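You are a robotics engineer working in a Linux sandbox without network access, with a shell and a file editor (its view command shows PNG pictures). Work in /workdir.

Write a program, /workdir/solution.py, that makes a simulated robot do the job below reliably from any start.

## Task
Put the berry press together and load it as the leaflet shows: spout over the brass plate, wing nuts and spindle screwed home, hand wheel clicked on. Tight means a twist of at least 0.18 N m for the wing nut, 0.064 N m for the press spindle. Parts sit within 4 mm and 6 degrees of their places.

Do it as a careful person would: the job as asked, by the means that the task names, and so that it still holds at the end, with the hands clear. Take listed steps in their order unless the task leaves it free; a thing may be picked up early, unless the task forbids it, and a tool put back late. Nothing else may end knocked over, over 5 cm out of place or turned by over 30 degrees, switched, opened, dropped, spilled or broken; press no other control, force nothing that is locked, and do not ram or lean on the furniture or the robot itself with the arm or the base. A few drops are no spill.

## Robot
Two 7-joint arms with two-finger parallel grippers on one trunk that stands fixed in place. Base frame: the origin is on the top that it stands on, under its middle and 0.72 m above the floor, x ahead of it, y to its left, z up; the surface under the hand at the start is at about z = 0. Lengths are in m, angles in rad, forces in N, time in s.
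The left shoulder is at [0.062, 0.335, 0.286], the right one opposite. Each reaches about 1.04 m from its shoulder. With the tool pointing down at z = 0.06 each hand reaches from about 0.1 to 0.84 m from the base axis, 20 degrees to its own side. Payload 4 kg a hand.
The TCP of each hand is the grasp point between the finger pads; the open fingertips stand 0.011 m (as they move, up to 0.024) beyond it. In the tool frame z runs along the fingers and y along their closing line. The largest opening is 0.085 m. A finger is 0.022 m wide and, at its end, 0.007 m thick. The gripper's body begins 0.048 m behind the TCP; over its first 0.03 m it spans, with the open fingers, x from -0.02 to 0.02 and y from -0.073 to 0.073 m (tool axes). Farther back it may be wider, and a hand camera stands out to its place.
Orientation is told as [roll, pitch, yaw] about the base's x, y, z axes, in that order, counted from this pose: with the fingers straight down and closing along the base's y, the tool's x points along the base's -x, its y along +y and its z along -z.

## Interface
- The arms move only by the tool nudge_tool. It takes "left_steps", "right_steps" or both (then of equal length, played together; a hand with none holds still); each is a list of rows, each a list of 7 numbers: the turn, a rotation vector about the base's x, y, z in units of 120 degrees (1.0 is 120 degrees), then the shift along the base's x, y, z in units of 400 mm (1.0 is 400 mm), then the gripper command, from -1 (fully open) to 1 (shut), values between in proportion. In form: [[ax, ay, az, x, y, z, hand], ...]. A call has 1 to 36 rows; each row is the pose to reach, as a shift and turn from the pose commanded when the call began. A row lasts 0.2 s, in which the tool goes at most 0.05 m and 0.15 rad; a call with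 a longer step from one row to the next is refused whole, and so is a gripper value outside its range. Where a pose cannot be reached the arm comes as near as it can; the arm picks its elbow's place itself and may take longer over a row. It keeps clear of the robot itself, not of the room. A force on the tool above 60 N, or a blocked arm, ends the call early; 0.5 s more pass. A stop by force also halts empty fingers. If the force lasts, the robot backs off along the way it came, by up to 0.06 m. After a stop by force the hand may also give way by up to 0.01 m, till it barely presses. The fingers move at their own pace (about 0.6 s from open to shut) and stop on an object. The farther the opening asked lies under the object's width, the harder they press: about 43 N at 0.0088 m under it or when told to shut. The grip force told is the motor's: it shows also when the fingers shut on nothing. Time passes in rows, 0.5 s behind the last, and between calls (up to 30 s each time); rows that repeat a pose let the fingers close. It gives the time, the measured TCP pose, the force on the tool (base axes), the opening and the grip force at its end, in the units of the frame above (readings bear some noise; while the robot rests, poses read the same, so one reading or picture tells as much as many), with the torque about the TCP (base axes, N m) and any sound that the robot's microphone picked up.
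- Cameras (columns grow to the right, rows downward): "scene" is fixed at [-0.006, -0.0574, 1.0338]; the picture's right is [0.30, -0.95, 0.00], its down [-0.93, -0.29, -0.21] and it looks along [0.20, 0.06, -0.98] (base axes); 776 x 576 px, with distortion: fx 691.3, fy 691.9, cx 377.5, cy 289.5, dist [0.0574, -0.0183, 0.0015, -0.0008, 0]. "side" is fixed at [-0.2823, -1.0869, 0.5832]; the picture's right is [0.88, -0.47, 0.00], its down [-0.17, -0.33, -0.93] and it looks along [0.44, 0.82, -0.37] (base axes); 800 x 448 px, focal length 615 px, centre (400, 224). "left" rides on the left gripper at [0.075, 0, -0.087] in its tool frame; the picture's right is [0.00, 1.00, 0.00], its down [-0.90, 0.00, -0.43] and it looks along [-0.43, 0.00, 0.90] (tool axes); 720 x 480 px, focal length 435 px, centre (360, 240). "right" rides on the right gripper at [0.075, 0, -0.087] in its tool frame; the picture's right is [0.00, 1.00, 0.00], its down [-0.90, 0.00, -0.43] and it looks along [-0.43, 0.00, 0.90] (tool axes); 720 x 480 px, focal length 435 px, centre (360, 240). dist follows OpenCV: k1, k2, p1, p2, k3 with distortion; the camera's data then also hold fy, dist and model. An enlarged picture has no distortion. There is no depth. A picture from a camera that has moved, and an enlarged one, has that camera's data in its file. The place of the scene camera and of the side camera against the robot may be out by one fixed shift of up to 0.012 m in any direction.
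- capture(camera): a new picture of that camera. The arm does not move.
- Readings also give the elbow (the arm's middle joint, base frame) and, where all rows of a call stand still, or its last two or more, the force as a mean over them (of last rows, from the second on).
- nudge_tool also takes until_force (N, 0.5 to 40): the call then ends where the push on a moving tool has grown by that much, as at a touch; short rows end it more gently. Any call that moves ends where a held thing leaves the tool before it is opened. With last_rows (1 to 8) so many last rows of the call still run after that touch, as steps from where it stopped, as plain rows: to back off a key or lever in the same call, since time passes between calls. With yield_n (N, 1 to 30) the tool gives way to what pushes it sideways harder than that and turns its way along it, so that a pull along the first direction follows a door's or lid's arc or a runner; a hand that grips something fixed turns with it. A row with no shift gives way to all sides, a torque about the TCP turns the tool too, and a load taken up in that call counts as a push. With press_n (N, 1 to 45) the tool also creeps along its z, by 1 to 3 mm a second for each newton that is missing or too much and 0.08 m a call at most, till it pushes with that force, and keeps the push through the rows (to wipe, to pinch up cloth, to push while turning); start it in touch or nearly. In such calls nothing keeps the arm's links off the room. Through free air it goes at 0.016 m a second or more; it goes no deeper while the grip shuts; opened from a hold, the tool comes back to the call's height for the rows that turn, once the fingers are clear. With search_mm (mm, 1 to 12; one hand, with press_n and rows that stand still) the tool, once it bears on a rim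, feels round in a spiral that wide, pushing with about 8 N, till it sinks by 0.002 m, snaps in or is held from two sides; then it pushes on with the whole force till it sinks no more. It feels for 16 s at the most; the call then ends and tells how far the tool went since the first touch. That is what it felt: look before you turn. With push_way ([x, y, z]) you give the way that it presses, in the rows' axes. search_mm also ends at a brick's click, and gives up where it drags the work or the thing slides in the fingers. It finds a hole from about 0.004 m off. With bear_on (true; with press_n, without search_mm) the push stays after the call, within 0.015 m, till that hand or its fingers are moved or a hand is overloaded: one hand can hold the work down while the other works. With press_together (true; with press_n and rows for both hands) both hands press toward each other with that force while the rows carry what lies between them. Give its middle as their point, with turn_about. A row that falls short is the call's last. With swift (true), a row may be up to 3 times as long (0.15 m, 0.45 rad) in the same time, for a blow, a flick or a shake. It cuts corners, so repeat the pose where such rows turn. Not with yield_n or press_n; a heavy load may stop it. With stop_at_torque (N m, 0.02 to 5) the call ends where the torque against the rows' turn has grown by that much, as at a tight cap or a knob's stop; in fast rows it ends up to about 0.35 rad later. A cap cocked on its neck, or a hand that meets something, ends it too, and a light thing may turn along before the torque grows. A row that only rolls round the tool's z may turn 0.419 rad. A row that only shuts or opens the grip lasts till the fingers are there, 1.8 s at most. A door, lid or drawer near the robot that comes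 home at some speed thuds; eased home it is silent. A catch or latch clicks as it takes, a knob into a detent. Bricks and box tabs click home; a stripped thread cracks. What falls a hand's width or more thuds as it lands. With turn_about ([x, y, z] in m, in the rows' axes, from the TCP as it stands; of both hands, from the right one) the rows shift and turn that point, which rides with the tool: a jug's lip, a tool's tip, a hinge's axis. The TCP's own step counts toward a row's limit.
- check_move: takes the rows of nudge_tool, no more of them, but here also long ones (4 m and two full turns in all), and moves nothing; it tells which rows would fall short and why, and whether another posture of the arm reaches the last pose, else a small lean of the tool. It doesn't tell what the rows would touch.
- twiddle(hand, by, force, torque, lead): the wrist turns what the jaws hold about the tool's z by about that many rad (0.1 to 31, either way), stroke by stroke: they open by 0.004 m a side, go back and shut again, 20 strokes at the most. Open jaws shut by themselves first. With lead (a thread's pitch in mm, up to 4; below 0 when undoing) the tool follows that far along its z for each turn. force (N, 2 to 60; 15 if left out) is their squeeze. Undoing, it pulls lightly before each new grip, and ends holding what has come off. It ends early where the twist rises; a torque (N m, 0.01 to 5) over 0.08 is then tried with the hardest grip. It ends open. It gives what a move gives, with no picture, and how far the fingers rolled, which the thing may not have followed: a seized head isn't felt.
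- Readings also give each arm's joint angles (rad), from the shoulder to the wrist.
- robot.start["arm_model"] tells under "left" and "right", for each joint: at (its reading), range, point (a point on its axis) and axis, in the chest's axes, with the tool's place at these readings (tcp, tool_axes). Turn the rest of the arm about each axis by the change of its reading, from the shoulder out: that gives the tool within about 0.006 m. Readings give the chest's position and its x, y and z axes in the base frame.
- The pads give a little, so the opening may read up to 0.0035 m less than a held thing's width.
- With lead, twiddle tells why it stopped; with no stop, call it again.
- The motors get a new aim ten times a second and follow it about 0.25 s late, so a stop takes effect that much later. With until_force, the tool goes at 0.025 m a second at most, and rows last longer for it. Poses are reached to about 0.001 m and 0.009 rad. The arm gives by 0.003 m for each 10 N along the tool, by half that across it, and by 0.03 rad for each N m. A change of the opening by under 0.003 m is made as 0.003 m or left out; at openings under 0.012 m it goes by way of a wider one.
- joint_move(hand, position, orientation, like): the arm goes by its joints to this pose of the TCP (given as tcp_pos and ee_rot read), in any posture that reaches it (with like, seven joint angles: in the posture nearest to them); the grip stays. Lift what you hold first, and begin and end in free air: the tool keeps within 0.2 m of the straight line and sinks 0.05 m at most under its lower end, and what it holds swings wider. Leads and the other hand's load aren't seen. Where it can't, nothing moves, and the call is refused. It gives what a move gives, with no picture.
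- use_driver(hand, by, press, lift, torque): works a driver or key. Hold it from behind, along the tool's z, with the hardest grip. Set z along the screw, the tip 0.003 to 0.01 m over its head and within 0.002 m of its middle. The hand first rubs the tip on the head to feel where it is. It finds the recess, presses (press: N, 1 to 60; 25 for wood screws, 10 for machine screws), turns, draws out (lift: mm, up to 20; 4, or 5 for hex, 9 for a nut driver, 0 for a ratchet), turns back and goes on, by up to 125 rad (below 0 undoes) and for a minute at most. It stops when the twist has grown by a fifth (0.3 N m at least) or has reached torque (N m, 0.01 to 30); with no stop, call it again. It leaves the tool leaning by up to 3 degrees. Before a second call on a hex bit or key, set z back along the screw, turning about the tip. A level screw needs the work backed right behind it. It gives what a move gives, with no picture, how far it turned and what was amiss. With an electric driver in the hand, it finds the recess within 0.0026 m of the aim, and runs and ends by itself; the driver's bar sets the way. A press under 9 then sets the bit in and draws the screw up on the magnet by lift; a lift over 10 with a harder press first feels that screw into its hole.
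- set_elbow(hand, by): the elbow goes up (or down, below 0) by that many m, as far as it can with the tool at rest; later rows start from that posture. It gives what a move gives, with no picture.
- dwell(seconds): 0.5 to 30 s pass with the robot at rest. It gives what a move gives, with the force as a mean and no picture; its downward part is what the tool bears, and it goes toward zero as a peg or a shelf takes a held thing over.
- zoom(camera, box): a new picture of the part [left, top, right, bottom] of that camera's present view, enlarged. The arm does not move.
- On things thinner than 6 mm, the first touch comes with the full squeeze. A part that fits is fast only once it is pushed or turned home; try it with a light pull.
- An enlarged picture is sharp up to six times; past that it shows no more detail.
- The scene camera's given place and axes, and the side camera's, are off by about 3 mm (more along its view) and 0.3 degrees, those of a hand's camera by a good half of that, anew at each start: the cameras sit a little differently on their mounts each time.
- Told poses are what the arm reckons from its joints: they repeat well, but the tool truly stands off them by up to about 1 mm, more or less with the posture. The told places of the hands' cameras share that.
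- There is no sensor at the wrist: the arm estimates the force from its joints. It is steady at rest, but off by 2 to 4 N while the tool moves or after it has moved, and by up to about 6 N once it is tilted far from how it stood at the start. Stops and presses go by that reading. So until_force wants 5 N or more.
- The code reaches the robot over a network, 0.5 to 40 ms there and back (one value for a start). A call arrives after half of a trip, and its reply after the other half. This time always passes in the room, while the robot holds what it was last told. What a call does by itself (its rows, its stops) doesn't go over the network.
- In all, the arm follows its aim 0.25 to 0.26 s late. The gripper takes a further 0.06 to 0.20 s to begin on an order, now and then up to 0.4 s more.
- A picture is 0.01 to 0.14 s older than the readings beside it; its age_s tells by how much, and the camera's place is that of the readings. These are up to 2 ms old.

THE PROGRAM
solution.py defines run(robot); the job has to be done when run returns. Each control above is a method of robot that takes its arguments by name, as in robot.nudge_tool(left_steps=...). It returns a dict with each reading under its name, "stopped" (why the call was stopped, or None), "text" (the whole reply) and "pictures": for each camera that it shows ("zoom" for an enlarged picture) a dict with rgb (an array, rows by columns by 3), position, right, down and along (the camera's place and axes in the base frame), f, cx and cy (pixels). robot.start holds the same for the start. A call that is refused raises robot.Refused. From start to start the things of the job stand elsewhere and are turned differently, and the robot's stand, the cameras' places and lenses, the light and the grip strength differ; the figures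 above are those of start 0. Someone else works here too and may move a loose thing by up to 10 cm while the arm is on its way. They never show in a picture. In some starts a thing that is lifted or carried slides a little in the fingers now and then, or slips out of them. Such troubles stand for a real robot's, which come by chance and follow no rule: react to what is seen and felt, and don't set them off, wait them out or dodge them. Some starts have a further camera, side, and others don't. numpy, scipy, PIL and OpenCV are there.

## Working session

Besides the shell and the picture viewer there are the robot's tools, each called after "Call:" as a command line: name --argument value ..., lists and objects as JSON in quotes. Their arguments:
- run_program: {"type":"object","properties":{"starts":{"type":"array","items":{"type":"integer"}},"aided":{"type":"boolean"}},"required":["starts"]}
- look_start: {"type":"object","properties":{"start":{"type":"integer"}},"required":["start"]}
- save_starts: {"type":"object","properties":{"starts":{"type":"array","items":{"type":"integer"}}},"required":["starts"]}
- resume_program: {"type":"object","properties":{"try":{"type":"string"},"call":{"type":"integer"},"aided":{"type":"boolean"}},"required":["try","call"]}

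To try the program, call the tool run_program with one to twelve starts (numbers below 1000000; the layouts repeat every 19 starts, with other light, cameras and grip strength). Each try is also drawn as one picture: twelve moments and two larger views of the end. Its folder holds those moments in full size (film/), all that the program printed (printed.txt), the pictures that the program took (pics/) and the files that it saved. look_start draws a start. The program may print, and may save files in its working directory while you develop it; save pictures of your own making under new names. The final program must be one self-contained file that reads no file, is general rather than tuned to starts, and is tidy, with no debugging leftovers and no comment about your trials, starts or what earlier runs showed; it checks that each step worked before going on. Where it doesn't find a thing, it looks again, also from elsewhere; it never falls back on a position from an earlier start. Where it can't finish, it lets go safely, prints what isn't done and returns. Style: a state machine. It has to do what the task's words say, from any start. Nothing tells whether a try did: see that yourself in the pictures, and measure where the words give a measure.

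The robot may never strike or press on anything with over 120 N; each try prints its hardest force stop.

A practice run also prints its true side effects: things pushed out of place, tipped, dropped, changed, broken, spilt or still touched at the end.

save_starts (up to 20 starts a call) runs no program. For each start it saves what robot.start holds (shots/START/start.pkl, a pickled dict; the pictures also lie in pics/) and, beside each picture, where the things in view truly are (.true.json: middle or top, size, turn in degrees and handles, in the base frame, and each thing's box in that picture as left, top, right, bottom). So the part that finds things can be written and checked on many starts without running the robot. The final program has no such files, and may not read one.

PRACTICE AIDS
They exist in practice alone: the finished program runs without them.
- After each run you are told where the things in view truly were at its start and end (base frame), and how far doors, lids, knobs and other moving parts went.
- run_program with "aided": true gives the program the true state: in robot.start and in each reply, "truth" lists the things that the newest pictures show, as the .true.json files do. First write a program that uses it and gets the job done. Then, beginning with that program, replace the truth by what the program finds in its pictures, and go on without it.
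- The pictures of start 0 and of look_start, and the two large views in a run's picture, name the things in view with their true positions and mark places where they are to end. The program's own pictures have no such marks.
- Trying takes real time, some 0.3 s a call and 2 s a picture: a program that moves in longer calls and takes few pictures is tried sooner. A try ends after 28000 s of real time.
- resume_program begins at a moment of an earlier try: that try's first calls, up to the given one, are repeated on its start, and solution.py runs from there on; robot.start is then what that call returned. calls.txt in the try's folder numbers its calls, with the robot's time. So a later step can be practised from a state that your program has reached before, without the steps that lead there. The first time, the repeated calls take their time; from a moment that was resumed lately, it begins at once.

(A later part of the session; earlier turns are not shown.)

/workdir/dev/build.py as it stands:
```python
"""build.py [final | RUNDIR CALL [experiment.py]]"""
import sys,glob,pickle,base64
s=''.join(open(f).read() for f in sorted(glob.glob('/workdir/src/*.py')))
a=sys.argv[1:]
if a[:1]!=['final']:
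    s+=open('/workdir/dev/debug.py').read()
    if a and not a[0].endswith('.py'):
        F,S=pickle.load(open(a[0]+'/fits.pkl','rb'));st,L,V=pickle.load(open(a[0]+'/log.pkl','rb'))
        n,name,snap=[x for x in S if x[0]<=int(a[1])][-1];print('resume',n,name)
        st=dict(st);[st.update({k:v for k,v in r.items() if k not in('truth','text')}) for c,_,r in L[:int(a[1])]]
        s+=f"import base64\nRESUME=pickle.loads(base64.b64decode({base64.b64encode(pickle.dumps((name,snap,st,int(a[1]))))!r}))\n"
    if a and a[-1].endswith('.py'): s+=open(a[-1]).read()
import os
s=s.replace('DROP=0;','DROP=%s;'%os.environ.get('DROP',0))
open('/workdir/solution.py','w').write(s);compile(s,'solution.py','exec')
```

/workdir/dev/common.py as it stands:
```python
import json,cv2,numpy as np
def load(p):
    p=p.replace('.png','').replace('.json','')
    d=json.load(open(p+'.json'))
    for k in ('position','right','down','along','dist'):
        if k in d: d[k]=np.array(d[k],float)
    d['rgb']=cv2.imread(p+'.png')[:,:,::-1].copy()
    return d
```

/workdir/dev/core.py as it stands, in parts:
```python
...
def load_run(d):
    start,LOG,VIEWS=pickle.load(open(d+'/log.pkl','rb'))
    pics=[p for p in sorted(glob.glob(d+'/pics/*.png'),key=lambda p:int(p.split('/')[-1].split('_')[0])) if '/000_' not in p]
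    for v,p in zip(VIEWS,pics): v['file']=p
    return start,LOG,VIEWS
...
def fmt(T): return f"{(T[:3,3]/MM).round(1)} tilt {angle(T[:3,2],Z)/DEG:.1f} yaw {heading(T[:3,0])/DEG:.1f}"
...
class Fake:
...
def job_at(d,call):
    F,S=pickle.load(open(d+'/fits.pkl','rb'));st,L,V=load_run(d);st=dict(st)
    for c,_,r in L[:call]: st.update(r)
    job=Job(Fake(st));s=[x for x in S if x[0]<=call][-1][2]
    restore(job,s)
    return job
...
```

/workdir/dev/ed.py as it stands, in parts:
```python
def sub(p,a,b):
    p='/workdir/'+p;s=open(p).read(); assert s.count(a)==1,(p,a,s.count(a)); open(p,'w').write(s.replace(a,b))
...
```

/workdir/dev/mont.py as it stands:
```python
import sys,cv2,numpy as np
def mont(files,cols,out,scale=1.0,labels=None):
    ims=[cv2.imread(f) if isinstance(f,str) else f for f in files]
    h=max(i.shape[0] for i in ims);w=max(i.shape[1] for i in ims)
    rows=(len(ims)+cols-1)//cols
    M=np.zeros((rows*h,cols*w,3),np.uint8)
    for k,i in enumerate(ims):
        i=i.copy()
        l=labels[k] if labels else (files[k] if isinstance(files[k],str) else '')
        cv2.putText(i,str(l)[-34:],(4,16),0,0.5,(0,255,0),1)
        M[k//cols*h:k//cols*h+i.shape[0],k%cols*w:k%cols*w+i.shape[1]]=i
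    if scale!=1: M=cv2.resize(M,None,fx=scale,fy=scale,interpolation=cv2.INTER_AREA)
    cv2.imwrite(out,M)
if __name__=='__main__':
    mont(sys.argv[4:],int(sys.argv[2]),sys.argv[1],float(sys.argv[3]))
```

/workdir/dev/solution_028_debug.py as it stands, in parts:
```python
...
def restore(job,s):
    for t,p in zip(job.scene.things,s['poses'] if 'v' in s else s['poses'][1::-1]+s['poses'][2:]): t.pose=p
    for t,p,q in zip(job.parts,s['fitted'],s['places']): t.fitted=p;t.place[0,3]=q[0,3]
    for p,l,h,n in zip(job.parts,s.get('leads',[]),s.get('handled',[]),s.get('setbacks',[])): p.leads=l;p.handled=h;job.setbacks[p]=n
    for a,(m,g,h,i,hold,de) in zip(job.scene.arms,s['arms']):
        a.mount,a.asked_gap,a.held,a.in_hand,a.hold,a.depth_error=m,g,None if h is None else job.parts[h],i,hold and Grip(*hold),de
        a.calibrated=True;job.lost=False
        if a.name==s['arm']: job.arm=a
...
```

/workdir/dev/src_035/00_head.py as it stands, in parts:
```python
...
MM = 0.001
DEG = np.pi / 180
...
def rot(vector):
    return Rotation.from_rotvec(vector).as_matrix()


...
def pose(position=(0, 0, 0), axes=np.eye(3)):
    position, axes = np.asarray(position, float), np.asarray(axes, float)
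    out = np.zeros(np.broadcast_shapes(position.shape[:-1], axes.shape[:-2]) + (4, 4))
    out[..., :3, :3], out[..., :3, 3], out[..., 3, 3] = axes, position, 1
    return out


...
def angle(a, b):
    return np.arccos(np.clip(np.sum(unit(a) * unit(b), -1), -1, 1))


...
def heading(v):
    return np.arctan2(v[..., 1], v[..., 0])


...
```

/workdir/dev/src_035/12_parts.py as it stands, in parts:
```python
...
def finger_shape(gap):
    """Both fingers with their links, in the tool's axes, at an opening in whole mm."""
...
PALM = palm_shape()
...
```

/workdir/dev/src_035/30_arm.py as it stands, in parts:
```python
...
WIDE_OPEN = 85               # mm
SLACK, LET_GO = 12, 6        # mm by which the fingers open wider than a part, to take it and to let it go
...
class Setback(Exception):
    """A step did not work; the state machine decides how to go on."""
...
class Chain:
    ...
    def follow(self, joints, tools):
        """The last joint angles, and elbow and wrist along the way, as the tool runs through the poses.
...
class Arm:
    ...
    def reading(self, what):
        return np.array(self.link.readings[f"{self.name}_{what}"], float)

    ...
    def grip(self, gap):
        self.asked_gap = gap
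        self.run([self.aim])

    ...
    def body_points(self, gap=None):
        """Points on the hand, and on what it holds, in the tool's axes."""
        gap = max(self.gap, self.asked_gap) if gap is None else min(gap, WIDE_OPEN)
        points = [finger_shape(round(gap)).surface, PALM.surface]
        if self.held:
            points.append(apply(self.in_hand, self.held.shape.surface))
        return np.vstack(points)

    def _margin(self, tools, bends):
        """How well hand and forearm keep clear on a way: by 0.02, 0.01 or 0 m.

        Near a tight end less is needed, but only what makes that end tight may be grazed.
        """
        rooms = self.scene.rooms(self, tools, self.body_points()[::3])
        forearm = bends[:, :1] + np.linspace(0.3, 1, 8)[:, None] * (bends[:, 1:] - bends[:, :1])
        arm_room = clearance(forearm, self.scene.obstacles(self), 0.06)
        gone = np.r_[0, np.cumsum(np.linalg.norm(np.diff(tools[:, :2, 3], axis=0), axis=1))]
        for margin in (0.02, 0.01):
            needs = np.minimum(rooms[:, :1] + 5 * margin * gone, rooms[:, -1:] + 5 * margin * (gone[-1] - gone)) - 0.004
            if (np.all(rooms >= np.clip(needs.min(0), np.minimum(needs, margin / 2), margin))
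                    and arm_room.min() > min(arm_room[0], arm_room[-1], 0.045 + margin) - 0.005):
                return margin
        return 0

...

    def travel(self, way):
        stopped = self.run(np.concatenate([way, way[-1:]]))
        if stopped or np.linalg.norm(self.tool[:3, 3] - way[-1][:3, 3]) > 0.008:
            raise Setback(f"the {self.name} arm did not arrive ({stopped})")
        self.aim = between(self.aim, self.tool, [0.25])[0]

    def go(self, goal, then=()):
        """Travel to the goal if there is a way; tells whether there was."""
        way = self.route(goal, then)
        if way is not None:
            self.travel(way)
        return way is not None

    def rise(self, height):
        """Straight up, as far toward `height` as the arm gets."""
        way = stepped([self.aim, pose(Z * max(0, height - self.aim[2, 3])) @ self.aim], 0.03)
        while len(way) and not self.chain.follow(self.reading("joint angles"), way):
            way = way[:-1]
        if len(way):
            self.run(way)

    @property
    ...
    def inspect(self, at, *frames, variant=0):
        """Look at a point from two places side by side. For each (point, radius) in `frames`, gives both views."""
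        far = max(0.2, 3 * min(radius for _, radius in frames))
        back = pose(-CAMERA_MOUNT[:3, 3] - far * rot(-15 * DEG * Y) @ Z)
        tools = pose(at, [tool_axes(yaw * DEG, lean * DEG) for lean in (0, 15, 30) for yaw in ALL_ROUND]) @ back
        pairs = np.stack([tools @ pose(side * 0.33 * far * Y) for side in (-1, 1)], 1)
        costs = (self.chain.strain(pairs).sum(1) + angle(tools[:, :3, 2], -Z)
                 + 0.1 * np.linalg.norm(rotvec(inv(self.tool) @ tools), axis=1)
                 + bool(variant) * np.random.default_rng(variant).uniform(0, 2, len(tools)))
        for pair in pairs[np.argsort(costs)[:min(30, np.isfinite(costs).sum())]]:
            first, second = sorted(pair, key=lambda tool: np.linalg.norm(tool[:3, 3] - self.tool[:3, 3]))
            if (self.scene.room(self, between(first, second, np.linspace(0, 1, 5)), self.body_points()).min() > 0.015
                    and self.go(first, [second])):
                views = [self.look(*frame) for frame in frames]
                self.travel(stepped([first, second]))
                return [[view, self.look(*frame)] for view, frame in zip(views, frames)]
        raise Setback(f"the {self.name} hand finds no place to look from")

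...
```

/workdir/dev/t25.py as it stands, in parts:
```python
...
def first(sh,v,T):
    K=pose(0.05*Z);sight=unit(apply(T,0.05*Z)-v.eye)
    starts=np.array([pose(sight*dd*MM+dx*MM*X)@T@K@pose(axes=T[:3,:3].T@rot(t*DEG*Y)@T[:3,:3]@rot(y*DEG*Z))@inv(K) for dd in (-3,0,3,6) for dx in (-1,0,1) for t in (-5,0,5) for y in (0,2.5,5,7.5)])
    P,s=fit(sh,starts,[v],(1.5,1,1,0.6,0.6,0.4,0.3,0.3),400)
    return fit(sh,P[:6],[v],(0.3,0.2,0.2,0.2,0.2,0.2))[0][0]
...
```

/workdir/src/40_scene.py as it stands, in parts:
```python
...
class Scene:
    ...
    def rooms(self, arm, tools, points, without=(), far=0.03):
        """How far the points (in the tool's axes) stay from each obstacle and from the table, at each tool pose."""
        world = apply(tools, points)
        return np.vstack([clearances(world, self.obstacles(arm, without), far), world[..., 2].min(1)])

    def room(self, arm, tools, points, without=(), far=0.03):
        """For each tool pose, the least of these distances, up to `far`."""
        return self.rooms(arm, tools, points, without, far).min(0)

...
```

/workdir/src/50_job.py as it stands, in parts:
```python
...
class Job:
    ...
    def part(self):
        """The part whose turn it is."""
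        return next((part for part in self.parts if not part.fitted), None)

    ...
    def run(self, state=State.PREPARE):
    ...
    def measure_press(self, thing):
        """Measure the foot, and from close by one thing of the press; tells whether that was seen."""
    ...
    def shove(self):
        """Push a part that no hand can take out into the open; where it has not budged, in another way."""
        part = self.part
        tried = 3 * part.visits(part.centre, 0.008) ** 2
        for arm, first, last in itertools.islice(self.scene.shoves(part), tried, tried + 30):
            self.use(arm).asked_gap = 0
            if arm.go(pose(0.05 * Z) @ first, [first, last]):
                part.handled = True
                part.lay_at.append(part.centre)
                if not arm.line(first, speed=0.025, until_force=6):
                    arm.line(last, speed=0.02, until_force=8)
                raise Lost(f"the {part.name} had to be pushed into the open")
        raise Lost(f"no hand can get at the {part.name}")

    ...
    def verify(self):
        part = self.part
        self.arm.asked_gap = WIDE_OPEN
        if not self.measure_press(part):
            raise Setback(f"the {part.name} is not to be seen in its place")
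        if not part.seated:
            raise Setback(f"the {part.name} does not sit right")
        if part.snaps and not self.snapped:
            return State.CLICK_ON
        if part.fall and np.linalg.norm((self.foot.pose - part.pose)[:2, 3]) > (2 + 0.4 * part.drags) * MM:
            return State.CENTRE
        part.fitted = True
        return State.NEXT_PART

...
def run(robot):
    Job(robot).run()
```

```bash
cd /workdir/dev; cat > t50.py <<'EOF'
from core import *
d='/workdir/runs/039_start102'
st,L,V=load_run(d)
for i in range(650,661):
    c,a,r=L[i]
    print(i+1,c,len(a.get('left_steps',[])),r.get('time'),r.get('left_tcp_pos'),r.get('left_ee_rot'),r.get('left_joint angles'),r.get('left_finger_gap'))
print(L[657][2]['text'])
job=job_at(d,655);arm=job.scene.arms[0]
rows=np.array(L[657][1]['left_steps']);s=arm.tool
tools=pose(s[:3,3]+rows[:,3:6]*0.4,rot(rows[:,:3]*120*DEG)@s[:3,:3])
arm.asked_gap=0
names=[t.name for t in job.scene.things if t.pose is not None]+['mast','colL','colR','ofing','opalm','oupper','ofore','table']
q=arm.reading('joint angles')
for i,T in enumerate(tools):
    R=job.scene.rooms(arm,T[None],arm.body_points(0),far=0.06)[:,0]; R2=job.scene.rooms(arm,T[None],arm.body_points(85),far=0.06)[:,0]
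    f=arm.chain.follow(q,[T]); q=f[0] if f else q
    print(i+1,(T[:3,3]/MM).round(),round(angle(T[:3,2],-Z)/DEG),round(heading(T[:3,0])/DEG),'shut',names[R.argmin()],round(R.min()/MM,1),'open',names[R2.argmin()],round(R2.min()/MM,1),q.round(2))
for t in job.scene.things: print(t.name, t.pose is not None and fmt(t.pose))
EOF
python t50.py
```

```text
651 check_move 28 None None None None None
652 nudge_tool 25 1132.7 [0.3632, -0.0162, 0.1203] [0.002, 0.002, -2.094] [0.658, 0.592, -0.29, 1.73, 0.215, 0.852, -2.091] 0.0852
653 zoom 0 None None None None None
654 nudge_tool 5 1134.3 [0.2485, 0.0511, 0.1202] [0.002, 0.002, -2.094] [0.74, 0.377, -0.3, 2.129, 0.183, 0.656, -2.213] 0.0852
655 zoom 0 None None None None None
656 check_move 36 None None None None None
657 nudge_tool 20 1145.7 [0.2953, 0.0422, 0.1998] [-0.237, -0.032, 2.48] [0.6, 0.429, -0.627, 1.812, 0.473, 1.178, -0.766] 0.0
658 nudge_tool 19 1150.0 [0.3352, 0.0314, 0.1398] [-0.009, -0.47, 1.047] [0.618, 0.766, -0.817, 1.712, 0.853, 1.4, 0.332] 0.0
659 nudge_tool 3 1151.3 [0.3256, 0.0167, 0.1749] [-0.014, -0.47, 1.049] [0.646, 0.724, -0.838, 1.642, 0.805, 1.48, 0.367] 0.0
660 check_move 28 None None None None None
661 nudge_tool 29 1157.7 [0.4298, 0.4708, 0.3798] [-0.002, 0.0, -2.787] [-0.576, 0.208, -0.272, 1.398, 0.058, 1.543, -0.047] 0.0
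time: 1150.0
left_tcp_pos: [0.3352, 0.0314, 0.1398]
left_ee_rot: [-0.009, -0.47, 1.047]
left_force: [0.8, -1.7, 2.6]
left_torque: [0.15, 0.13, 0.33]
left_finger_gap: 0.0
left_gripper_force: 0.0
left_joint angles: [0.618, 0.766, -0.817, 1.712, 0.853, 1.4, 0.332]
left_elbow: [0.2991, 0.169, 0.5921]
right_tcp_pos: [0.4299, -0.47, 0.3802]
right_ee_rot: [-0.004, 0.0, 2.796]
right_force: [0.4, 0.0, 0.9]
right_torque: [0.04, -0.05, 0.02]
right_finger_gap: 0.0852
right_gripper_force: 0.1
right_joint angles: [-0.469, 0.199, -0.129, 1.401, 0.023, 1.543, -0.003]
right_elbow: [0.1309, -0.3722, 0.6981]
left joints allow a turn about the tool's z of: [2.967, -4.538]
chest position: [-0.0, -0.0, 0.2858]
chest axes: [[1.0, 0.0, 0.0], [0.0, 1.0, 0.0], [0.0, 0.0, 1.0]]
stops so far: 1, the hardest at 91 N
stopped in row 19 (left hand): the force on the tool passed its limit at 91 N (the readings are from after the stop); the commanded pose is now the measured one
1 [251.  51. 120.] 2 55 shut press yoke 19.5 open press yoke 21.4 [ 0.72  0.4  -0.32  2.1   0.2   0.7  -2.13]
2 [254.  50. 120.] 3 49 shut press yoke 19.1 open press yoke 21.3 [ 0.71  0.42 -0.34  2.07  0.21  0.74 -2.05]
3 [256.  50. 120.] 5 44 shut press yoke 20.0 open press yoke 23.0 [ 0.7   0.44 -0.36  2.03  0.23  0.79 -1.98]
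4 [259.  49. 120.] 7 39 shut press yoke 20.4 open press yoke 27.1 [ 0.69  0.47 -0.38  2.    0.25  0.84 -1.91]
5 [262.  49. 120.] 8 34 shut press yoke 17.1 open press yoke 29.9 [ 0.69  0.49 -0.4   1.97  0.27  0.88 -1.84]
6 [264.  48. 120.] 10 28 shut press yoke 15.2 open press yoke 32.7 [ 0.68  0.52 -0.42  1.93  0.3   0.93 -1.77]
7 [267.  48. 120.] 12 23 shut press yoke 14.3 open press yoke 35.4 [ 0.68  0.54 -0.43  1.9   0.32  0.98 -1.7 ]
8 [269.  47. 120.] 14 18 shut press yoke 13.6 open press yoke 37.9 [ 0.69  0.57 -0.45  1.87  0.34  1.02 -1.63]
9 [272.  47. 120.] 16 13 shut press yoke 12.1 open press yoke 35.3 [ 0.69  0.59 -0.46  1.83  0.36  1.07 -1.57]
10 [275.  46. 120.] 18 8 shut press yoke 10.7 open press yoke 33.8 [ 0.69  0.62 -0.48  1.8   0.39  1.12 -1.5 ]
11 [277.  46. 120.] 20 3 shut press yoke 11.0 open press yoke 28.0 [ 0.7   0.65 -0.49  1.77  0.41  1.16 -1.43]
12 [280.  45. 120.] 21 -2 shut press yoke 11.2 open press yoke 22.5 [ 0.71  0.67 -0.5   1.74  0.43  1.21 -1.37]
13 [282.  45. 120.] 23 -7 shut press yoke 9.9 open press yoke 17.1 [ 0.72  0.7  -0.52  1.71  0.46  1.26 -1.3 ]
14 [285.  44. 120.] 25 -12 shut press yoke 7.6 open press yoke 11.3 [ 0.73  0.72 -0.53  1.69  0.48  1.3  -1.23]
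15 [288.  44. 120.] 27 -17 shut press yoke 5.7 open press yoke 6.1 [ 0.74  0.75 -0.54  1.66  0.51  1.34 -1.16]
16 [288.  44.  83.] 27 -17 shut press yoke -2.8 open press foot -0.4 [ 0.75  0.81 -0.52  1.69  0.54  1.26 -1.2 ]
17 [288.  44.  46.] 27 -17 shut press yoke -5.7 open press yoke -5.8 [ 0.77  0.88 -0.49  1.71  0.58  1.19 -1.23]
18 [288.  44.   9.] 27 -17 shut table -17.1 open table -23.6 [ 0.78  0.95 -0.46  1.71  0.61  1.12 -1.27]
19 [288.  44.   9.] 27 -17 shut table -17.1 open table -23.6 [ 0.78  0.95 -0.46  1.71  0.61  1.12 -1.27]
press foot [350.5 127.1   0. ] tilt 0.0 yaw -111.0
leaflet [615.3 161.2   0. ] tilt 0.0 yaw 0.4
socket [ 430.7 -219.4   10. ] tilt 0.0 yaw 47.0
juice pan [350.4 126.7  13.8] tilt 0.5 yaw -111.2
strainer plate [350.5 128.   18.5] tilt 0.4 yaw -88.8
slatted cage [350.8 127.9  22.2] tilt 0.3 yaw -27.1
berry pouch [350.2 127.4  32.6] tilt 0.0 yaw -111.0
press plate [350.9 126.9  67.7] tilt 0.1 yaw 70.6
thrust block [351.2 126.4  78.2] tilt 0.5 yaw -140.6
press yoke [350.5 126.3 111.1] tilt 0.5 yaw -111.2
wing nut [375.6 191.7 123.7] tilt 1.2 yaw -38.1
wing nut [309.   36.7   6.3] tilt 70.3 yaw 103.2
press spindle [ 579.7 -184.9    5. ] tilt 77.4 yaw -17.3
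hand wheel [363.7 513.7   9. ] tilt 0.7 yaw -85.9
board [ 355.1 -144.5    0. ] tilt 0.0 yaw 0.0
board [348.2 407.3   0. ] tilt 0.0 yaw -173.5
```

```bash
cd /workdir/dev; cat > t50.py <<'EOF'
from core import *
d='/workdir/runs/039_start102'
st,L,V=load_run(d)
job=job_at(d,655);arm=job.scene.arms[0]
s=arm.tool;all_=[]
for k in (656,657):
    rows=np.array(L[k][1]['left_steps'])
    tools=pose(s[:3,3]+rows[:,3:6]*0.4,rot(rows[:,:3]*120*DEG)@s[:3,:3]);s=tools[-1];all_+=list(tools)
arm.asked_gap=0
names=[t.name for t in job.scene.things if t.pose is not None]+['mast','colL','colR','ofing','opalm','oupper','ofore','table']
q=arm.reading('joint angles')
for i,T in enumerate(all_):
    R=job.scene.rooms(arm,T[None],arm.body_points(0),far=0.06)[:,0]; R2=job.scene.rooms(arm,T[None],arm.body_points(85),far=0.06)[:,0]
    f=arm.chain.follow(q,[T]); q=f[0] if f else q
    print(i+1,(T[:3,3]/MM).round(),round(angle(T[:3,2],-Z)/DEG),round(heading(T[:3,0])/DEG),'shut',names[R.argmin()],round(R.min()/MM,1),'open',names[R2.argmin()],round(R2.min()/MM,1),q.round(2))
EOF
python t50.py
```

```text
1 [248.  51. 160.] 0 60 shut press yoke 39.5 open press yoke 26.5 [ 0.7   0.29 -0.34  2.08  0.13  0.79 -2.16]
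2 [248.  51. 200.] 0 60 shut press yoke 53.3 open press foot 60.0 [ 0.68  0.22 -0.35  2.01  0.09  0.93 -2.12]
3 [251.  51. 200.] 1 55 shut press yoke 53.1 open press foot 60.0 [ 0.68  0.23 -0.36  1.99  0.12  0.94 -2.06]
4 [254.  50. 200.] 2 49 shut press yoke 53.0 open press foot 60.0 [ 0.68  0.24 -0.38  1.98  0.14  0.95 -1.98]
5 [256.  50. 200.] 2 44 shut press yoke 52.8 open press foot 60.0 [ 0.67  0.25 -0.39  1.97  0.16  0.96 -1.91]
6 [259.  49. 200.] 3 38 shut press yoke 52.6 open press foot 60.0 [ 0.67  0.26 -0.4   1.96  0.18  0.97 -1.83]
7 [262.  49. 200.] 4 33 shut press yoke 52.4 open press foot 60.0 [ 0.66  0.27 -0.42  1.95  0.2   0.99 -1.76]
8 [264.  48. 200.] 5 27 shut press yoke 52.3 open press foot 60.0 [ 0.66  0.28 -0.43  1.94  0.23  1.   -1.68]
9 [267.  48. 200.] 6 22 shut press yoke 52.1 open press foot 60.0 [ 0.65  0.3  -0.45  1.93  0.25  1.01 -1.61]
10 [269.  47. 200.] 6 16 shut press yoke 52.0 open press foot 60.0 [ 0.65  0.31 -0.46  1.92  0.27  1.02 -1.53]
11 [272.  47. 200.] 7 11 shut press yoke 51.9 open press foot 60.0 [ 0.64  0.32 -0.48  1.91  0.29  1.04 -1.46]
12 [275.  46. 200.] 8 5 shut press yoke 51.8 open press foot 60.0 [ 0.64  0.33 -0.49  1.89  0.31  1.05 -1.38]
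13 [277.  46. 200.] 9 0 shut press foot 50.6 open press foot 60.0 [ 0.64  0.34 -0.51  1.88  0.33  1.07 -1.31]
14 [280.  45. 200.] 9 -6 shut press foot 48.8 open press yoke 59.5 [ 0.63  0.35 -0.53  1.87  0.35  1.08 -1.23]
15 [282.  45. 200.] 10 -11 shut press foot 47.2 open press yoke 58.8 [ 0.63  0.37 -0.54  1.86  0.37  1.1  -1.15]
16 [285.  44. 200.] 11 -17 shut press foot 45.9 open press yoke 58.1 [ 0.62  0.38 -0.56  1.85  0.39  1.11 -1.08]
17 [288.  44. 200.] 12 -22 shut press foot 44.8 open press yoke 57.5 [ 0.62  0.39 -0.58  1.84  0.41  1.13 -1.  ]
18 [290.  43. 200.] 12 -27 shut press foot 44.0 open press yoke 56.8 [ 0.61  0.4  -0.59  1.83  0.43  1.15 -0.92]
19 [293.  43. 200.] 13 -33 shut press foot 43.3 open press yoke 56.0 [ 0.61  0.42 -0.61  1.82  0.45  1.16 -0.84]
20 [295.  42. 200.] 14 -38 shut press foot 42.8 open press yoke 55.3 [ 0.6   0.43 -0.63  1.81  0.47  1.18 -0.77]
21 [298.  42. 200.] 15 -43 shut press foot 42.5 open press yoke 54.9 [ 0.6   0.45 -0.64  1.8   0.5   1.2  -0.69]
22 [301.  41. 200.] 16 -48 shut press foot 42.3 open press yoke 54.1 [ 0.6   0.46 -0.66  1.79  0.52  1.22 -0.61]
23 [303.  41. 200.] 16 -54 shut press foot 42.0 open press yoke 53.4 [ 0.59  0.47 -0.68  1.78  0.54  1.24 -0.53]
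24 [306.  40. 200.] 17 -59 shut press foot 41.6 open press yoke 52.6 [ 0.59  0.49 -0.69  1.77  0.56  1.26 -0.45]
25 [308.  40. 200.] 18 -64 shut press foot 41.3 open press yoke 52.5 [ 0.59  0.5  -0.71  1.75  0.58  1.28 -0.37]
26 [311.  39. 200.] 19 -69 shut press foot 41.1 open press yoke 52.6 [ 0.58  0.52 -0.73  1.74  0.6   1.3  -0.29]
27 [314.  39. 200.] 19 -75 shut press foot 40.8 open press yoke 53.0 [ 0.58  0.53 -0.74  1.73  0.61  1.32 -0.21]
28 [316.  38. 200.] 20 -80 shut press foot 40.5 open press yoke 53.5 [ 0.58  0.55 -0.76  1.72  0.63  1.34 -0.13]
29 [319.  38. 200.] 21 -85 shut press foot 40.2 open press yoke 54.2 [ 0.58  0.57 -0.77  1.71  0.65  1.36 -0.05]
30 [321.  37. 200.] 22 -91 shut press foot 40.0 open press yoke 55.1 [ 0.57  0.58 -0.79  1.7   0.67  1.38  0.03]
31 [324.  37. 200.] 23 -97 shut press foot 40.0 open press yoke 56.2 [ 0.57  0.6  -0.81  1.69  0.69  1.4   0.11]
32 [327.  36. 200.] 23 -102 shut press foot 40.1 open press yoke 57.5 [ 0.57  0.61 -0.82  1.68  0.71  1.43  0.19]
33 [329.  36. 200.] 24 -108 shut press foot 40.0 open press foot 56.8 [ 0.57  0.63 -0.84  1.67  0.73  1.45  0.28]
34 [332.  35. 200.] 25 -114 shut press foot 39.9 open press foot 55.6 [ 0.57  0.65 -0.85  1.66  0.75  1.47  0.36]
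35 [334.  35. 200.] 26 -120 shut press foot 39.7 open press foot 54.5 [ 0.57  0.66 -0.87  1.65  0.77  1.5   0.44]
36 [334.  35. 163.] 26 -120 shut press foot 12.3 open press foot 25.5 [ 0.58  0.72 -0.84  1.7   0.8   1.42  0.38]
37 [334.  35. 126.] 26 -120 shut press yoke -5.8 open press yoke 7.7 [ 0.6   0.77 -0.81  1.74  0.85  1.35  0.33]
38 [334.  35.  89.] 26 -120 shut press yoke -3.6 open press yoke 4.6 [ 0.62  0.84 -0.77  1.77  0.9   1.29  0.27]
39 [334.  35.  89.] 26 -120 shut press yoke -3.6 open press yoke 4.6 [ 0.62  0.84 -0.77  1.77  0.9   1.29  0.27]
```

```bash
cd /workdir/dev; cp -r ../src src_040; cat plan.py; cat t39.py; cat t48.py; grep -c joint_move ../runs/03[25]_start*/calls.txt | tr '\n' ' '; grep -n "body_points\|asked_gap" ../src/*.py | cut -c1-170
```

```text
"""planning-only replay of pick / hand-over / carry / put-down with teleporting arms"""
from core import *
def setq(a,q,T):
    R=a.link.readings;R[a.name+'_joint angles']=q;R[a.name+'_tcp_pos']=T[:3,3];R[a.name+'_ee_rot']=Rotation.from_matrix(T[:3,:3]@DOWN).as_euler('xyz');a.aim=T
    R[a.name+'_finger_gap']=(a.hold.width if a.held else a.asked_gap)*MM
def tele(a,way):
    r=a.chain.follow(a.reading('joint angles'),way)
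    if r is None: raise Setback('tele')
    setq(a,r[0],way[-1])
Arm.travel=tele
def park(a):
    q=np.array([-0.35,0.1,0,1.55,0,1.5,0]);T=a.chain.forward(q)[0];setq(a,a.chain.follow(q,stepped([T,a.rest]))[0],a.rest)
Arm.park=park
Arm.look=lambda s,*a,**k:None
def attempt(job,verbose=False):
    """one round; gives a word"""
    part,sc=job.part,job.scene
    for a in sc.arms: a.held=None;a.asked_gap=WIDE_OPEN;park(a)
    picker=next(sc.pickups(part),(sc.arms[int(part.centre[1]<0)],))[0]
    for arm in (picker,sc.other(picker)):
        with contextlib.suppress(Setback):
            job.use(arm).inspect(part.centre,(part.centre,1.2*part.shape.radius+.009),variant=job.setbacks[part]);break
    else: return 'nolook'
    for k,(arm,grip,gap) in enumerate(itertools.islice(sc.pickups(part),24)):
        tool=part.pose@grip.tool;job.use(arm).asked_gap=gap
        ok=arm.go(tool@standoff(part,grip),[tool,pose(.03*Z)@tool])
        if verbose: print('  pick',k,arm.name,grip.width,grip.final,'lean',round(angle(tool[:3,2],-Z)/DEG),ok)
        if ok: break
    else: return 'shove'
    tele(arm,stepped([arm.aim,tool]));arm.held,arm.hold,arm.in_hand=part,grip,inv(grip.tool);arm.asked_gap=max(0,grip.width-9);tele(arm,stepped([tool,pose(.025*Z)@tool]));part.handled=True;part.lay_at.append(part.centre)
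    word=arm.name[0].upper()
    if not grip.final:
        giver,taker=arm,sc.other(arm)
        if verbose: print('  takeovers',len(sc.takeovers(part,grip.tool,grip.width)))
        for k,(tool,grip) in enumerate(itertools.islice(sc.meetings(giver),0,150,5)):
            if not giver.go(tool,[tool@pose(-.06*Z)]): continue
            part.pose=giver.tool@giver.in_hand
            first,second,before,goal=part.pose@grip.tool@np.array([pose((0,-.05,-.08)),pose((0,.05,-.08)),standoff(part,grip),pose()])
            if taker.go(first,[second,before,goal]): break
        else: return word+'-nohand'+put(job)
        tele(taker,stepped([first,second,before,goal]));giver.held=None;taker.held,taker.hold,taker.in_hand=part,grip,inv(grip.tool);taker.asked_gap=max(0,grip.width-9);arm=job.use(taker);word+='h';tele(taker,[goal])
    lift=pose((part.entry-part.fall+HOVER)*Z);onward=[pose(),*stroke(FIRST_STROKE)] if part.thread else [pose()]
    if any(arm.go(lift@tool,tool@onward) for _,tool in sc.placings(arm,part,arm.in_hand,arm.hold.width)[:8]): return word+'-ok'
    return word+'-nocarry'+put(job)
def put(job):
    arm=job.arm;part=arm.held
    for _ in range(2):
        if any(arm.go(tool,[pose(-.035*Z)@tool]) for tool in itertools.islice(job.scene.restings(arm),0,60,3)): break
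        arm.park()
    else: return '-noput'
    T=arm.tool@arm.in_hand;arm.held=None
    if T[2,2]>.8: T=pose(T[:3,3],rot(swing(T[:3,2],Z))@T[:3,:3])
    part.pose=drop(job,part,T);return f"@{(part.centre[:2]/MM).round().astype(int)}"
def drop(job,part,T):
    T=pose((.03-part.lowest(T))*Z)@T
    for _ in range(60):
        r=job.scene.room(None,T[None],part.shape.surface,[part])[0]
        if r<1e-4: break
        T=pose(-r*Z)@T
    return T
def story(job,n=4,verbose=False):
    out=[];job.setbacks.clear()
    for i in range(n):
        try: w=attempt(job,verbose)
        except Setback as e: w='EXC '+str(e)
        out.append(w);job.setbacks[job.part]+=1
        if '@' not in w: break
    return out
"""random planning sweep: t39.py SEED N [names]"""
from plan import *
rng=np.random.default_rng(int(sys.argv[1]));runs=sorted(glob.glob('../runs/028_*'));only=sys.argv[3:]
SN={d:pickle.load(open(d+'/fits.pkl','rb'))[1] for d in runs};ST={d:dict(load_run(d)[0]) for d in runs}
def make(seed):
    rng=np.random.default_rng(seed)
    while 1:
        d=runs[rng.integers(len(runs))];S=[s for s in SN[d] if s[1]=='pick'];n,_,s=S[rng.integers(len(S))]
        job=Job(Fake(dict(ST[d])));restore(job,pickle.loads(pickle.dumps(s)));p=job.part
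        if only and p.name.split()[-1] not in only or p.handled or p.centre[2]>.06: continue
        T=p.pose.copy()
        if T[2,2]>.85: T[:3,:3]=rot(swing(T[:3,2],Z))@T[:3,:3]
        c=p.centre+rng.uniform(.04,.1)*compass(rng.uniform(0,6.3))
        if rng.random()<.6: c=np.array([rng.uniform(.13,.3),np.sign(c[1])*rng.uniform(.25,.52),0])
        R=rot(rng.uniform(0,6.3)*Z)@T[:3,:3];T=pose(c-R@p.shape.centre,R);T=pose((.012-p.lowest(T))*Z)@T
        if job.scene.room(None,T[None],p.shape.surface,[p,*job.boards])[0]<.008: continue
        p.pose=drop(job,p,T);return job,d,n
if __name__=='__main__':
  for seed in range(int(sys.argv[1]),int(sys.argv[1])+int(sys.argv[2])):
    job,d,n=make(seed);p=job.part;t=time.time();head=f"{seed} {d[-2:]}:{n} {p.name} {(p.centre/MM).round()} tilt {angle(p.pose[:3,2],Z)/DEG:.0f}"
    print(head,story(job,4,int(sys.argv[2])==1),round(time.time()-t),flush=True)
"""wedged parts: t48.py make | t48.py FROM STEP"""
from plan import *
import os
runs=sorted(glob.glob('../runs/028_*'));SN={d:pickle.load(open(d+'/fits.pkl','rb'))[1] for d in runs};ST={d:dict(load_run(d)[0]) for d in runs}
def base(d,n):
    job=Job(Fake(dict(ST[d])));restore(job,pickle.loads(pickle.dumps([s for s in SN[d] if s[0]==n][-1][2])));return job
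if sys.argv[1]=='make':
    rng=np.random.default_rng(5);cases=[]
    d='../runs/028_start64';n=[s[0] for s in SN[d] if s[1]=='pick' and sum(s[2]['fitted'])==8][0]
    cases+=[(d,n,at) for at in pickle.load(open('p102.pkl','rb'))[::2]]
    while len(cases)<45:
        d=runs[rng.integers(len(runs))];S=[s for s in SN[d] if s[1]=='pick'];n=S[rng.integers(len(S))][0];job=base(d,n);p=job.part
        if p.name=='wing nut' and rng.random()<.5: continue
        tilt={'wing nut':rng.choice([0,90,122]),'press spindle':rng.choice([79,90])}.get(p.name,0)
        R=rot(rng.uniform(0,6.3)*Z)@rot(tilt*DEG*X)@rot((20*DEG if tilt==90 else 0)*Z);w=compass(rng.uniform(0,6.3))
        for r in np.arange(.06,.2,.003):
            T=pose(job.foot.pose[:3,3]+r*w-R@p.shape.centre,R);T=pose(-p.lowest(T)*Z)@T
            if clearance(apply(T,p.shape.surface)[None],job.scene.obstacles(None,[p]))[0]>.0005: break
        else: continue
        p.pose=T
        if next(job.scene.pickups(p),None) is None: cases.append((d,n,T))
    pickle.dump(cases,open('wedged.pkl','wb'));sys.exit()
for i,(d,n,T) in list(enumerate(pickle.load(open('wedged.pkl','rb'))))[int(sys.argv[1])::int(sys.argv[2])]:
    job=base(d,n);p=job.part;p.pose=T;rng=np.random.default_rng(i);B=[b.pose for b in job.boards];out=[];t=time.time();c0=(p.centre/MM).round()
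    for r in range(6):
        for b,q in zip(job.boards,B): b.pose=pose(rng.normal(0,.003,3)*(X+Y)+(i<5)*.004*Y)@q
        for a in job.scene.arms: park(a)
        if next(job.scene.pickups(p),None) and r: out.append('OK');break
        skip=p.shoved**2 if not hasattr(p,'lay_at') else 0
        for k,(arm,first,last) in enumerate(itertools.islice(job.scene.shoves(p),skip,skip+30)):
            job.use(arm).asked_gap=0
            if arm.go(pose(.05*Z)@first,[first,last]): break
        else: out.append('noshove');break
        if hasattr(p,'lay_at'): p.lay_at.append(p.centre)
        else: p.shoved+=1
        v=(last-first)[:3,3];p.pose=pose(unit(v)*(np.linalg.norm(v)-.005)*rng.uniform(.7,1))@p.pose;out.append(f"{heading(v)/DEG:.0f}:{np.linalg.norm(v)/MM:.0f}")
    print(i,p.name,c0,*out,f"{time.time()-t:.0f}s",flush=True)
../runs/032_start81/calls.txt:4 ../runs/032_start82/calls.txt:3 ../runs/032_start83/calls.txt:5 ../runs/032_start84/calls.txt:4 ../runs/032_start85/calls.txt:2 ../runs/032_start86/calls.txt:7 ../runs/032_start87/calls.txt:3 ../runs/032_start88/calls.txt:3 ../runs/032_start89/calls.txt:3 ../runs/032_start90/calls.txt:2 ../runs/032_start91/calls.txt:6 ../runs/032_start95/calls.txt:4 ../runs/035_start100/calls.txt:4 ../runs/035_start101/calls.txt:4 ../runs/035_start102/calls.txt:7 ../runs/035_start103/calls.txt:4 ../runs/035_start104/calls.txt:6 ../runs/035_start92/calls.txt:4 ../runs/035_start93/calls.txt:3 ../runs/035_start94/calls.txt:7 ../runs/035_start96/calls.txt:3 ../runs/035_start97/calls.txt:2 ../runs/035_start98/calls.txt:4 ../runs/035_start99/calls.txt:3 ../src/30_arm.py:150:        self.asked_gap = WIDE_OPEN
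../src/30_arm.py:185:        grip = np.full(len(tools), np.clip(1 - 2 * self.asked_gap / WIDE_OPEN, -1, 1))
../src/30_arm.py:217:        self.asked_gap = gap
../src/30_arm.py:229:    def body_points(self, gap=None):
../src/30_arm.py:231:        gap = max(self.gap, self.asked_gap) if gap is None else min(gap, WIDE_OPEN)
../src/30_arm.py:242:        rooms = self.scene.rooms(self, tools, self.body_points()[::3])
../src/30_arm.py:375:            if (self.scene.room(self, between(first, second, np.linspace(0, 1, 5)), self.body_points()).min() > 0.015
../src/30_arm.py:410:        height = apply(self.aim, self.body_points())[:, 2].min()
../src/30_arm.py:416:        return self.gap > self.asked_gap + 0.6 and (grip is None or abs(self.gap - grip.width + 1) < 4.5)
../src/40_scene.py:165:            if (self.room(None, way, taker.body_points(grip.width + SLACK)[::5]).min() > 0.02
../src/40_scene.py:166:                    and self.room(None, (at @ holder)[None], giver.body_points()[::5]).min() > 0.02):
../src/40_scene.py:174:        part, points, ways = arm.held, arm.body_points()[::5], compass(np.arange(4) * np.pi / 2)
../src/50_job.py:235:            self.use(arm).asked_gap = gap
../src/50_job.py:259:            self.use(arm).asked_gap = 0
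../src/50_job.py:277:            taker.asked_gap = WIDE_OPEN
../src/50_job.py:286:        taker.asked_gap = min(WIDE_OPEN, grip.width + SLACK)
../src/50_job.py:409:        self.arm.asked_gap = WIDE_OPEN
```

```bash
cd /workdir/dev; cat > t51.py <<'EOF'
"""audit of goals and ways of travels in debug runs"""
from core import *
for d in sys.argv[1:]:
    st,L,V=load_run(d);F,S=pickle.load(open(d+'/fits.pkl','rb'));st=dict(st)
    job=Job(Fake(st));worst=collections.defaultdict(lambda:[9,9,0,0])
    for i,(c,a,r) in enumerate(L):
        if c=='nudge_tool' and len(a)==1:
            key=next(iter(a));rows=np.array(a[key]);n,state,s=[x for x in S if x[0]<=i][-1]
            if len(rows)>2 and np.allclose(rows[-1],rows[-2]) and state!='prepare' and s['poses'][0] is not None:
                restore(job,s);arm=job.scene.arms[key[0]=='r'];T=arm.tool
                if state!='hand_over':
                    tools=pose(T[:3,3]+rows[:,3:6]*0.4,rot(rows[:,:3]*120*DEG)@T[:3,:3]);g=(1-rows[-1,6])/2*85
                    R=job.scene.room(arm,tools[-1:],arm.body_points(arm.gap if arm.held else g)[::3])[0]
                    w=worst[state+' '+(job.part.name.split()[-1] if job.part else '')]
                    if R<w[0]: w[0]=R;w[2]=i+1
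        st.update(r)
    print(d,{k:(round(float(w[0])/MM,1),w[2]) for k,w in worst.items() if w[0]<.009},flush=True)
EOF
(python t51.py ../runs/028_start5* ../runs/028_start6[012] > /tmp/a1 2>&1 &  python t51.py ../runs/028_start6[3-8] > /tmp/a2 2>&1; wait); cat /tmp/a1 /tmp/a2
```

```text
../runs/028_start57 {}
../runs/028_start58 {}
../runs/028_start59 {}
../runs/028_start60 {}
../runs/028_start61 {}
../runs/028_start62 {}
../runs/028_start63 {}
../runs/028_start64 {'pick plate': (6.8, 89), 'pick nut': (7.5, 354)}
../runs/028_start65 {}
../runs/028_start66 {}
../runs/028_start67 {}
../runs/028_start68 {}
```

```bash
cd /workdir/dev; cat > e41.py <<'EOF'
from ed import *
A='src/30_arm.py';J='src/50_job.py'
sub(A,'''    def body_points(self, gap=None):
        """Points on the hand, and on what it holds, in the tool's axes."""
        gap = max(self.gap, self.asked_gap) if gap is None else min(gap, WIDE_OPEN)
        points = [finger_shape(round(gap)).surface, PALM.surface]
''','''    def body_points(self, gap=None):
        """Points on the hand as it travels, and on what it holds, in the tool's axes."""
        gap = gap or (self.gap if self.held else self.asked_gap)
        points = [finger_shape(round(min(gap, WIDE_OPEN))).surface, PALM.surface]
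''')
sub(A,'''        Near a tight end less is needed, but only what makes that end tight may be grazed.
''','''        Near a tight end less is needed, but only from what makes that end tight; at the goal nothing may be touched.
''')
sub(A,'''        for margin in (0.02, 0.01):
            needs = np.minimum(rooms[:, :1] + 5 * margin * gone, rooms[:, -1:] + 5 * margin * (gone[-1] - gone)) - 0.004
''','''        leaving, arriving = rooms[:, :1] - 4 * MM, np.maximum(rooms[:, -1:] - 4 * MM, 2.5 * MM)
        for margin in (0.02, 0.01):
            needs = np.minimum(leaving + 5 * margin * gone, arriving + 5 * margin * (gone[-1] - gone))
''')
sub(A,'''    def travel(self, way):
        stopped''','''    def travel(self, way):
        if not self.held and self.gap > self.asked_gap + SLACK:
            self.grip(self.asked_gap)
        stopped''')
sub(A,'''        if len(way):
            self.run(way)
''','''        if len(way) and self.run(way, until_force=12):
            raise Setback(f"the {self.name} hand has met something above it")
''')
sub(A,'''        far = max(0.2, 3 * min(radius for _, radius in frames))
''','''        self.asked_gap = WIDE_OPEN
        far = max(0.2, 3 * min(radius for _, radius in frames))
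''')
sub(J,'''        self.arm.asked_gap = WIDE_OPEN
        if not self.measure_press(part)''','''        if not self.measure_press(part)''')
sub(J,'arm.go(pose(0.05 * Z) @ first, [first, last])','arm.go(first @ pose(-0.05 * Z), [first, last])')
sub('dev/t48.py','arm.go(pose(.05*Z)@first','arm.go(first@pose(-.05*Z)')
EOF
python e41.py; diff -r src_040 ../src; (timeout 550 python t48.py 0 2 > /tmp/a1 2>&1 & timeout 550 python t48.py 1 2 > /tmp/a2 2>&1; wait); cat /tmp/a1 /tmp/a2 | sort -n
```

```text
diff -r src_040/30_arm.py ../src/30_arm.py
230,232c230,232
<         """Points on the hand, and on what it holds, in the tool's axes."""
<         gap = max(self.gap, self.asked_gap) if gap is None else min(gap, WIDE_OPEN)
<         points = [finger_shape(round(gap)).surface, PALM.surface]
---
>         """Points on the hand as it travels, and on what it holds, in the tool's axes."""
>         gap = gap or (self.gap if self.held else self.asked_gap)
>         points = [finger_shape(round(min(gap, WIDE_OPEN))).surface, PALM.surface]
240c240
<         Near a tight end less is needed, but only what makes that end tight may be grazed.
---
>         Near a tight end less is needed, but only from what makes that end tight; at the goal nothing may be touched.
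245a246
>         leaving, arriving = rooms[:, :1] - 4 * MM, np.maximum(rooms[:, -1:] - 4 * MM, 2.5 * MM)
247c248
<             needs = np.minimum(rooms[:, :1] + 5 * margin * gone, rooms[:, -1:] + 5 * margin * (gone[-1] - gone)) - 0.004
---
>             needs = np.minimum(leaving + 5 * margin * gone, arriving + 5 * margin * (gone[-1] - gone))
289a291,292
>         if not self.held and self.gap > self.asked_gap + SLACK:
>             self.grip(self.asked_gap)
307,308c310,311
<         if len(way):
<             self.run(way)
---
>         if len(way) and self.run(way, until_force=12):
>             raise Setback(f"the {self.name} hand has met something above it")
365a369
>         self.asked_gap = WIDE_OPEN
diff -r src_040/50_job.py ../src/50_job.py
260c260
<             if arm.go(pose(0.05 * Z) @ first, [first, last]):
---
>             if arm.go(first @ pose(-0.05 * Z), [first, last]):
409d408
<         self.arm.asked_gap = WIDE_OPEN
0 wing nut [338.  42.  17.] -15:85 30:29 45:28 45:28 60:28 60:28 9s
1 wing nut [306.  23.   9.] 180:85 OK 3s
2 wing nut [299.  21.   7.] 180:85 OK 4s
3 wing nut [327.  17.   9.] 180:86 OK 3s
4 wing nut [315.  17.   8.] 180:57 OK 3s
5 wing nut [404. -61.   8.] 45:57 OK 4s
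6 wing nut [245.   3.   8.] 150:57 OK 3s
7 wing nut [246. -28.   7.] -15:57 0:57 OK 6s
8 wing nut [ 364. -124.    8.] -150:57 OK 4s
9 wing nut [ 257. -136.    8.] -165:85 OK 4s
10 press yoke [171. 151.   9.] 30:29 OK 3s
11 press yoke [224.   3.   9.] 105:57 OK 7s
12 wing nut [324. -79.   7.] 0:86 OK 3s
13 wing nut [ 369. -133.    8.] 45:57 15:85 OK 13s
14 hand wheel [140.   0.   9.] -60:29 180:28 OK 49s
15 press spindle [314. -66.  12.] 165:85 OK 30s
16 wing nut [401. -78.   7.] 30:85 OK 6s
17 press spindle [119. -25.  12.] 60:28 noshove 61s
18 wing nut [299. -38.   8.] 120:85 OK 8s
19 press yoke [149.  66.   9.] -135:28 noshove 90s
20 wing nut [118. -72.   8.] -60:85 OK 5s
21 press yoke [209.  -8.   9.] 90:28 90:57 -135:28 OK 21s
22 press yoke [439.  93.   9.] -90:28 30:29 OK 6s
23 wing nut [375.  46.   7.] 15:85 OK 5s
24 wing nut [328. 119.   8.] -15:85 OK 5s
25 wing nut [266. -83.   7.] 180:57 OK 9s
26 wing nut [ 455. -118.    7.] -30:29 OK 4s
27 wing nut [411.  51.   8.] 30:85 OK 7s
28 wing nut [349. -85.   7.] 0:86 OK 4s
29 press yoke [98. -3.  9.] 60:85 60:28 45:28 -150:29 OK 98s
30 wing nut [398. -19.   8.] -60:57 OK 11s
31 wing nut [453. -88.   7.] -60:57 OK 5s
32 wing nut [421.  85.   7.] 15:57 OK 6s
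33 press spindle [289.  41.  12.] 180:86 OK 24s
34 press yoke [208. -25.   9.] 180:28 180:29 180:28 noshove 165s
35 wing nut [442.  65.   8.] -120:57 OK 3s
36 wing nut [ 392. -158.    8.] 0:86 60:28 OK 7s
37 press yoke [208. -32.   9.] 90:28 90:28 90:28 -120:28 OK 18s
38 wing nut [155.  48.   8.] -90:85 OK 5s
39 press yoke [ 315. -148.    9.] 180:86 165:28 180:29 OK 8s
40 press yoke [ 85. -76.   9.] -105:85 OK 3s
41 wing nut [379. -40.   8.] -45:85 OK 11s
42 wing nut [444. -68.   8.] -75:86 30:28 OK 13s
43 press yoke [155.  49.   9.] -150:29 OK 33s
44 wing nut [229. -17.   7.] -105:57 -105:29 OK 7s
```

```bash
cd /workdir/dev; (timeout 500 python t39.py 1000 45 > /tmp/a1 2>&1 & timeout 500 python t39.py 2000 45 > /tmp/a2 2>&1; wait); cat /tmp/a1 /tmp/a2 | grep -c "ok'\]"; cat /tmp/a1 /tmp/a2 | grep -v "\['[LR]h\?-ok'\]"; cd ..; cat dev/x102.py; python dev/build.py runs/028_start64 481 dev/x102.py
```

```text
90
1015 58:417 wing nut [ 152. -504.   10.] tilt 0 ['R-nohand@[ 476 -347]', 'R-ok'] 7
1019 58:417 wing nut [ 217. -432.   10.] tilt 0 ['R-nohand@[ 476 -347]', 'R-ok'] 6
1022 59:362 wing nut [ 258. -356.   10.] tilt 0 ['R-nohand@[ 438 -307]', 'R-ok'] 8
1028 63:465 wing nut [ 272. -378.   10.] tilt 0 ['R-nohand@[ 396 -212]', 'R-ok'] 13
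1036 64:481 wing nut [ 219. -433.   10.] tilt 0 ['R-nohand@[ 273 -195]', 'L-ok'] 9
2008 66:359 wing nut [ 261. -417.   22.] tilt 49 ['R-nohand@[ 453 -271]', 'R-ok'] 6
2027 58:307 wing nut [ 195. -492.   10.] tilt 0 ['R-nohand@[ 436 -347]', 'R-ok'] 9
2038 68:311 wing nut [ 279. -385.   19.] tilt 0 ['R-nohand@[ 442 -250]', 'R-ok'] 8
def EXPERIMENT(job):
    job.part.pose=None;job.part.handled=True;job.setbacks[job.part]=1;job.lost=True
    for a in job.scene.arms: a.mount,a.calibrated,a.asked_gap=CAMERA_MOUNT,False,min(85,a.gap)
    job.run(State.RECOVER)
resume 481 pick
```

Call:
resume_program --try "035_start102" --call 565

```text
start 102: the program ran to its end; ended at 1672 s after 499 calls; force stops 0; side effects: none; picture: runs/040_start102/film.png
truly, at the start (base frame, m): press foot middle [0.344, 0.129, 0.07], turned -111.0 degrees; juice pan middle [0.352, 0.378, 0.022], turned 56.0 degrees; strainer plate middle [0.197, 0.32, 0.014], turned -177.0 degrees; slatted cage middle [0.171, 0.468, 0.036], turned 35.0 degrees; berry pouch middle [0.2, -0.04, 0.024], turned 54.0 degrees; press plate middle [0.221, -0.263, 0.022], turned -165.0 degrees; thrust block middle [0.203, -0.179, 0.016], turned -169.0 degrees; press yoke middle [0.342, -0.145, 0.019], turned -90.0 degrees; wing nut middle [0.291, -0.003, 0.007], turned -157.0 degrees; wing nut middle [0.39, -0.014, 0.01], turned 161.0 degrees; press spindle middle [0.588, -0.154, 0.012], turned -18.0 degrees; hand wheel middle [0.364, 0.514, 0.019], turned 151.0 degrees; left berry press parts board middle [0.349, 0.408, 0.005], turned -83.0 degrees; right berry press parts board middle [0.357, -0.145, 0.019], turned -90.0 degrees; berry press leaflet middle [0.616, 0.162, 0.133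], turned -90.0 degrees
truly, at the end (base frame, m): press foot middle [0.344, 0.129, 0.07], turned -111.0 degrees; juice pan middle [0.339, 0.131, 0.026], turned -111.0 degrees; strainer plate middle [0.35, 0.127, 0.025], turned -127.0 degrees; slatted cage middle [0.351, 0.127, 0.052], turned -115.0 degrees; berry pouch middle [0.352, 0.128, 0.05], turned 47.0 degrees; press plate middle [0.351, 0.126, 0.08], turned -142.0 degrees; thrust block middle [0.352, 0.126, 0.089], turned 143.0 degrees; press yoke middle [0.35, 0.127, 0.121], turned -111.0 degrees; wing nut middle [0.326, 0.062, 0.133], turned -25.0 degrees; wing nut middle [0.375, 0.191, 0.133], turned -117.0 degrees; press spindle middle [0.35, 0.127, 0.137], turned 173.0 degrees; hand wheel middle [0.35, 0.127, 0.169], turned 81.0 degrees; left berry press parts board middle [0.349, 0.408, 0.005], turned -83.0 degrees
   NOT found wing nut
544 shove Setback: the wing nut had to be pushed into the open.
600 shove Setback: the wing nut had to be pushed into the open.
657 shove Setback: the wing nut had to be pushed into the open.
721 hand_over Setback: the wing nut cannot be passed on and has to be put down.
The press is together and loaded.
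fitted 11/11 real 1056 cpu 195
```

```bash
cd /workdir; python dev/build.py final; awk 'length>120' solution.py; wc -l solution.py; python -m pyflakes solution.py 2>&1 | head; grep -n "pickle\|open(\|LOG\|truth" solution.py; cp solution.py dev/final_041.py
```

```text
2122 solution.py
python3.13: No module named pyflakes
```

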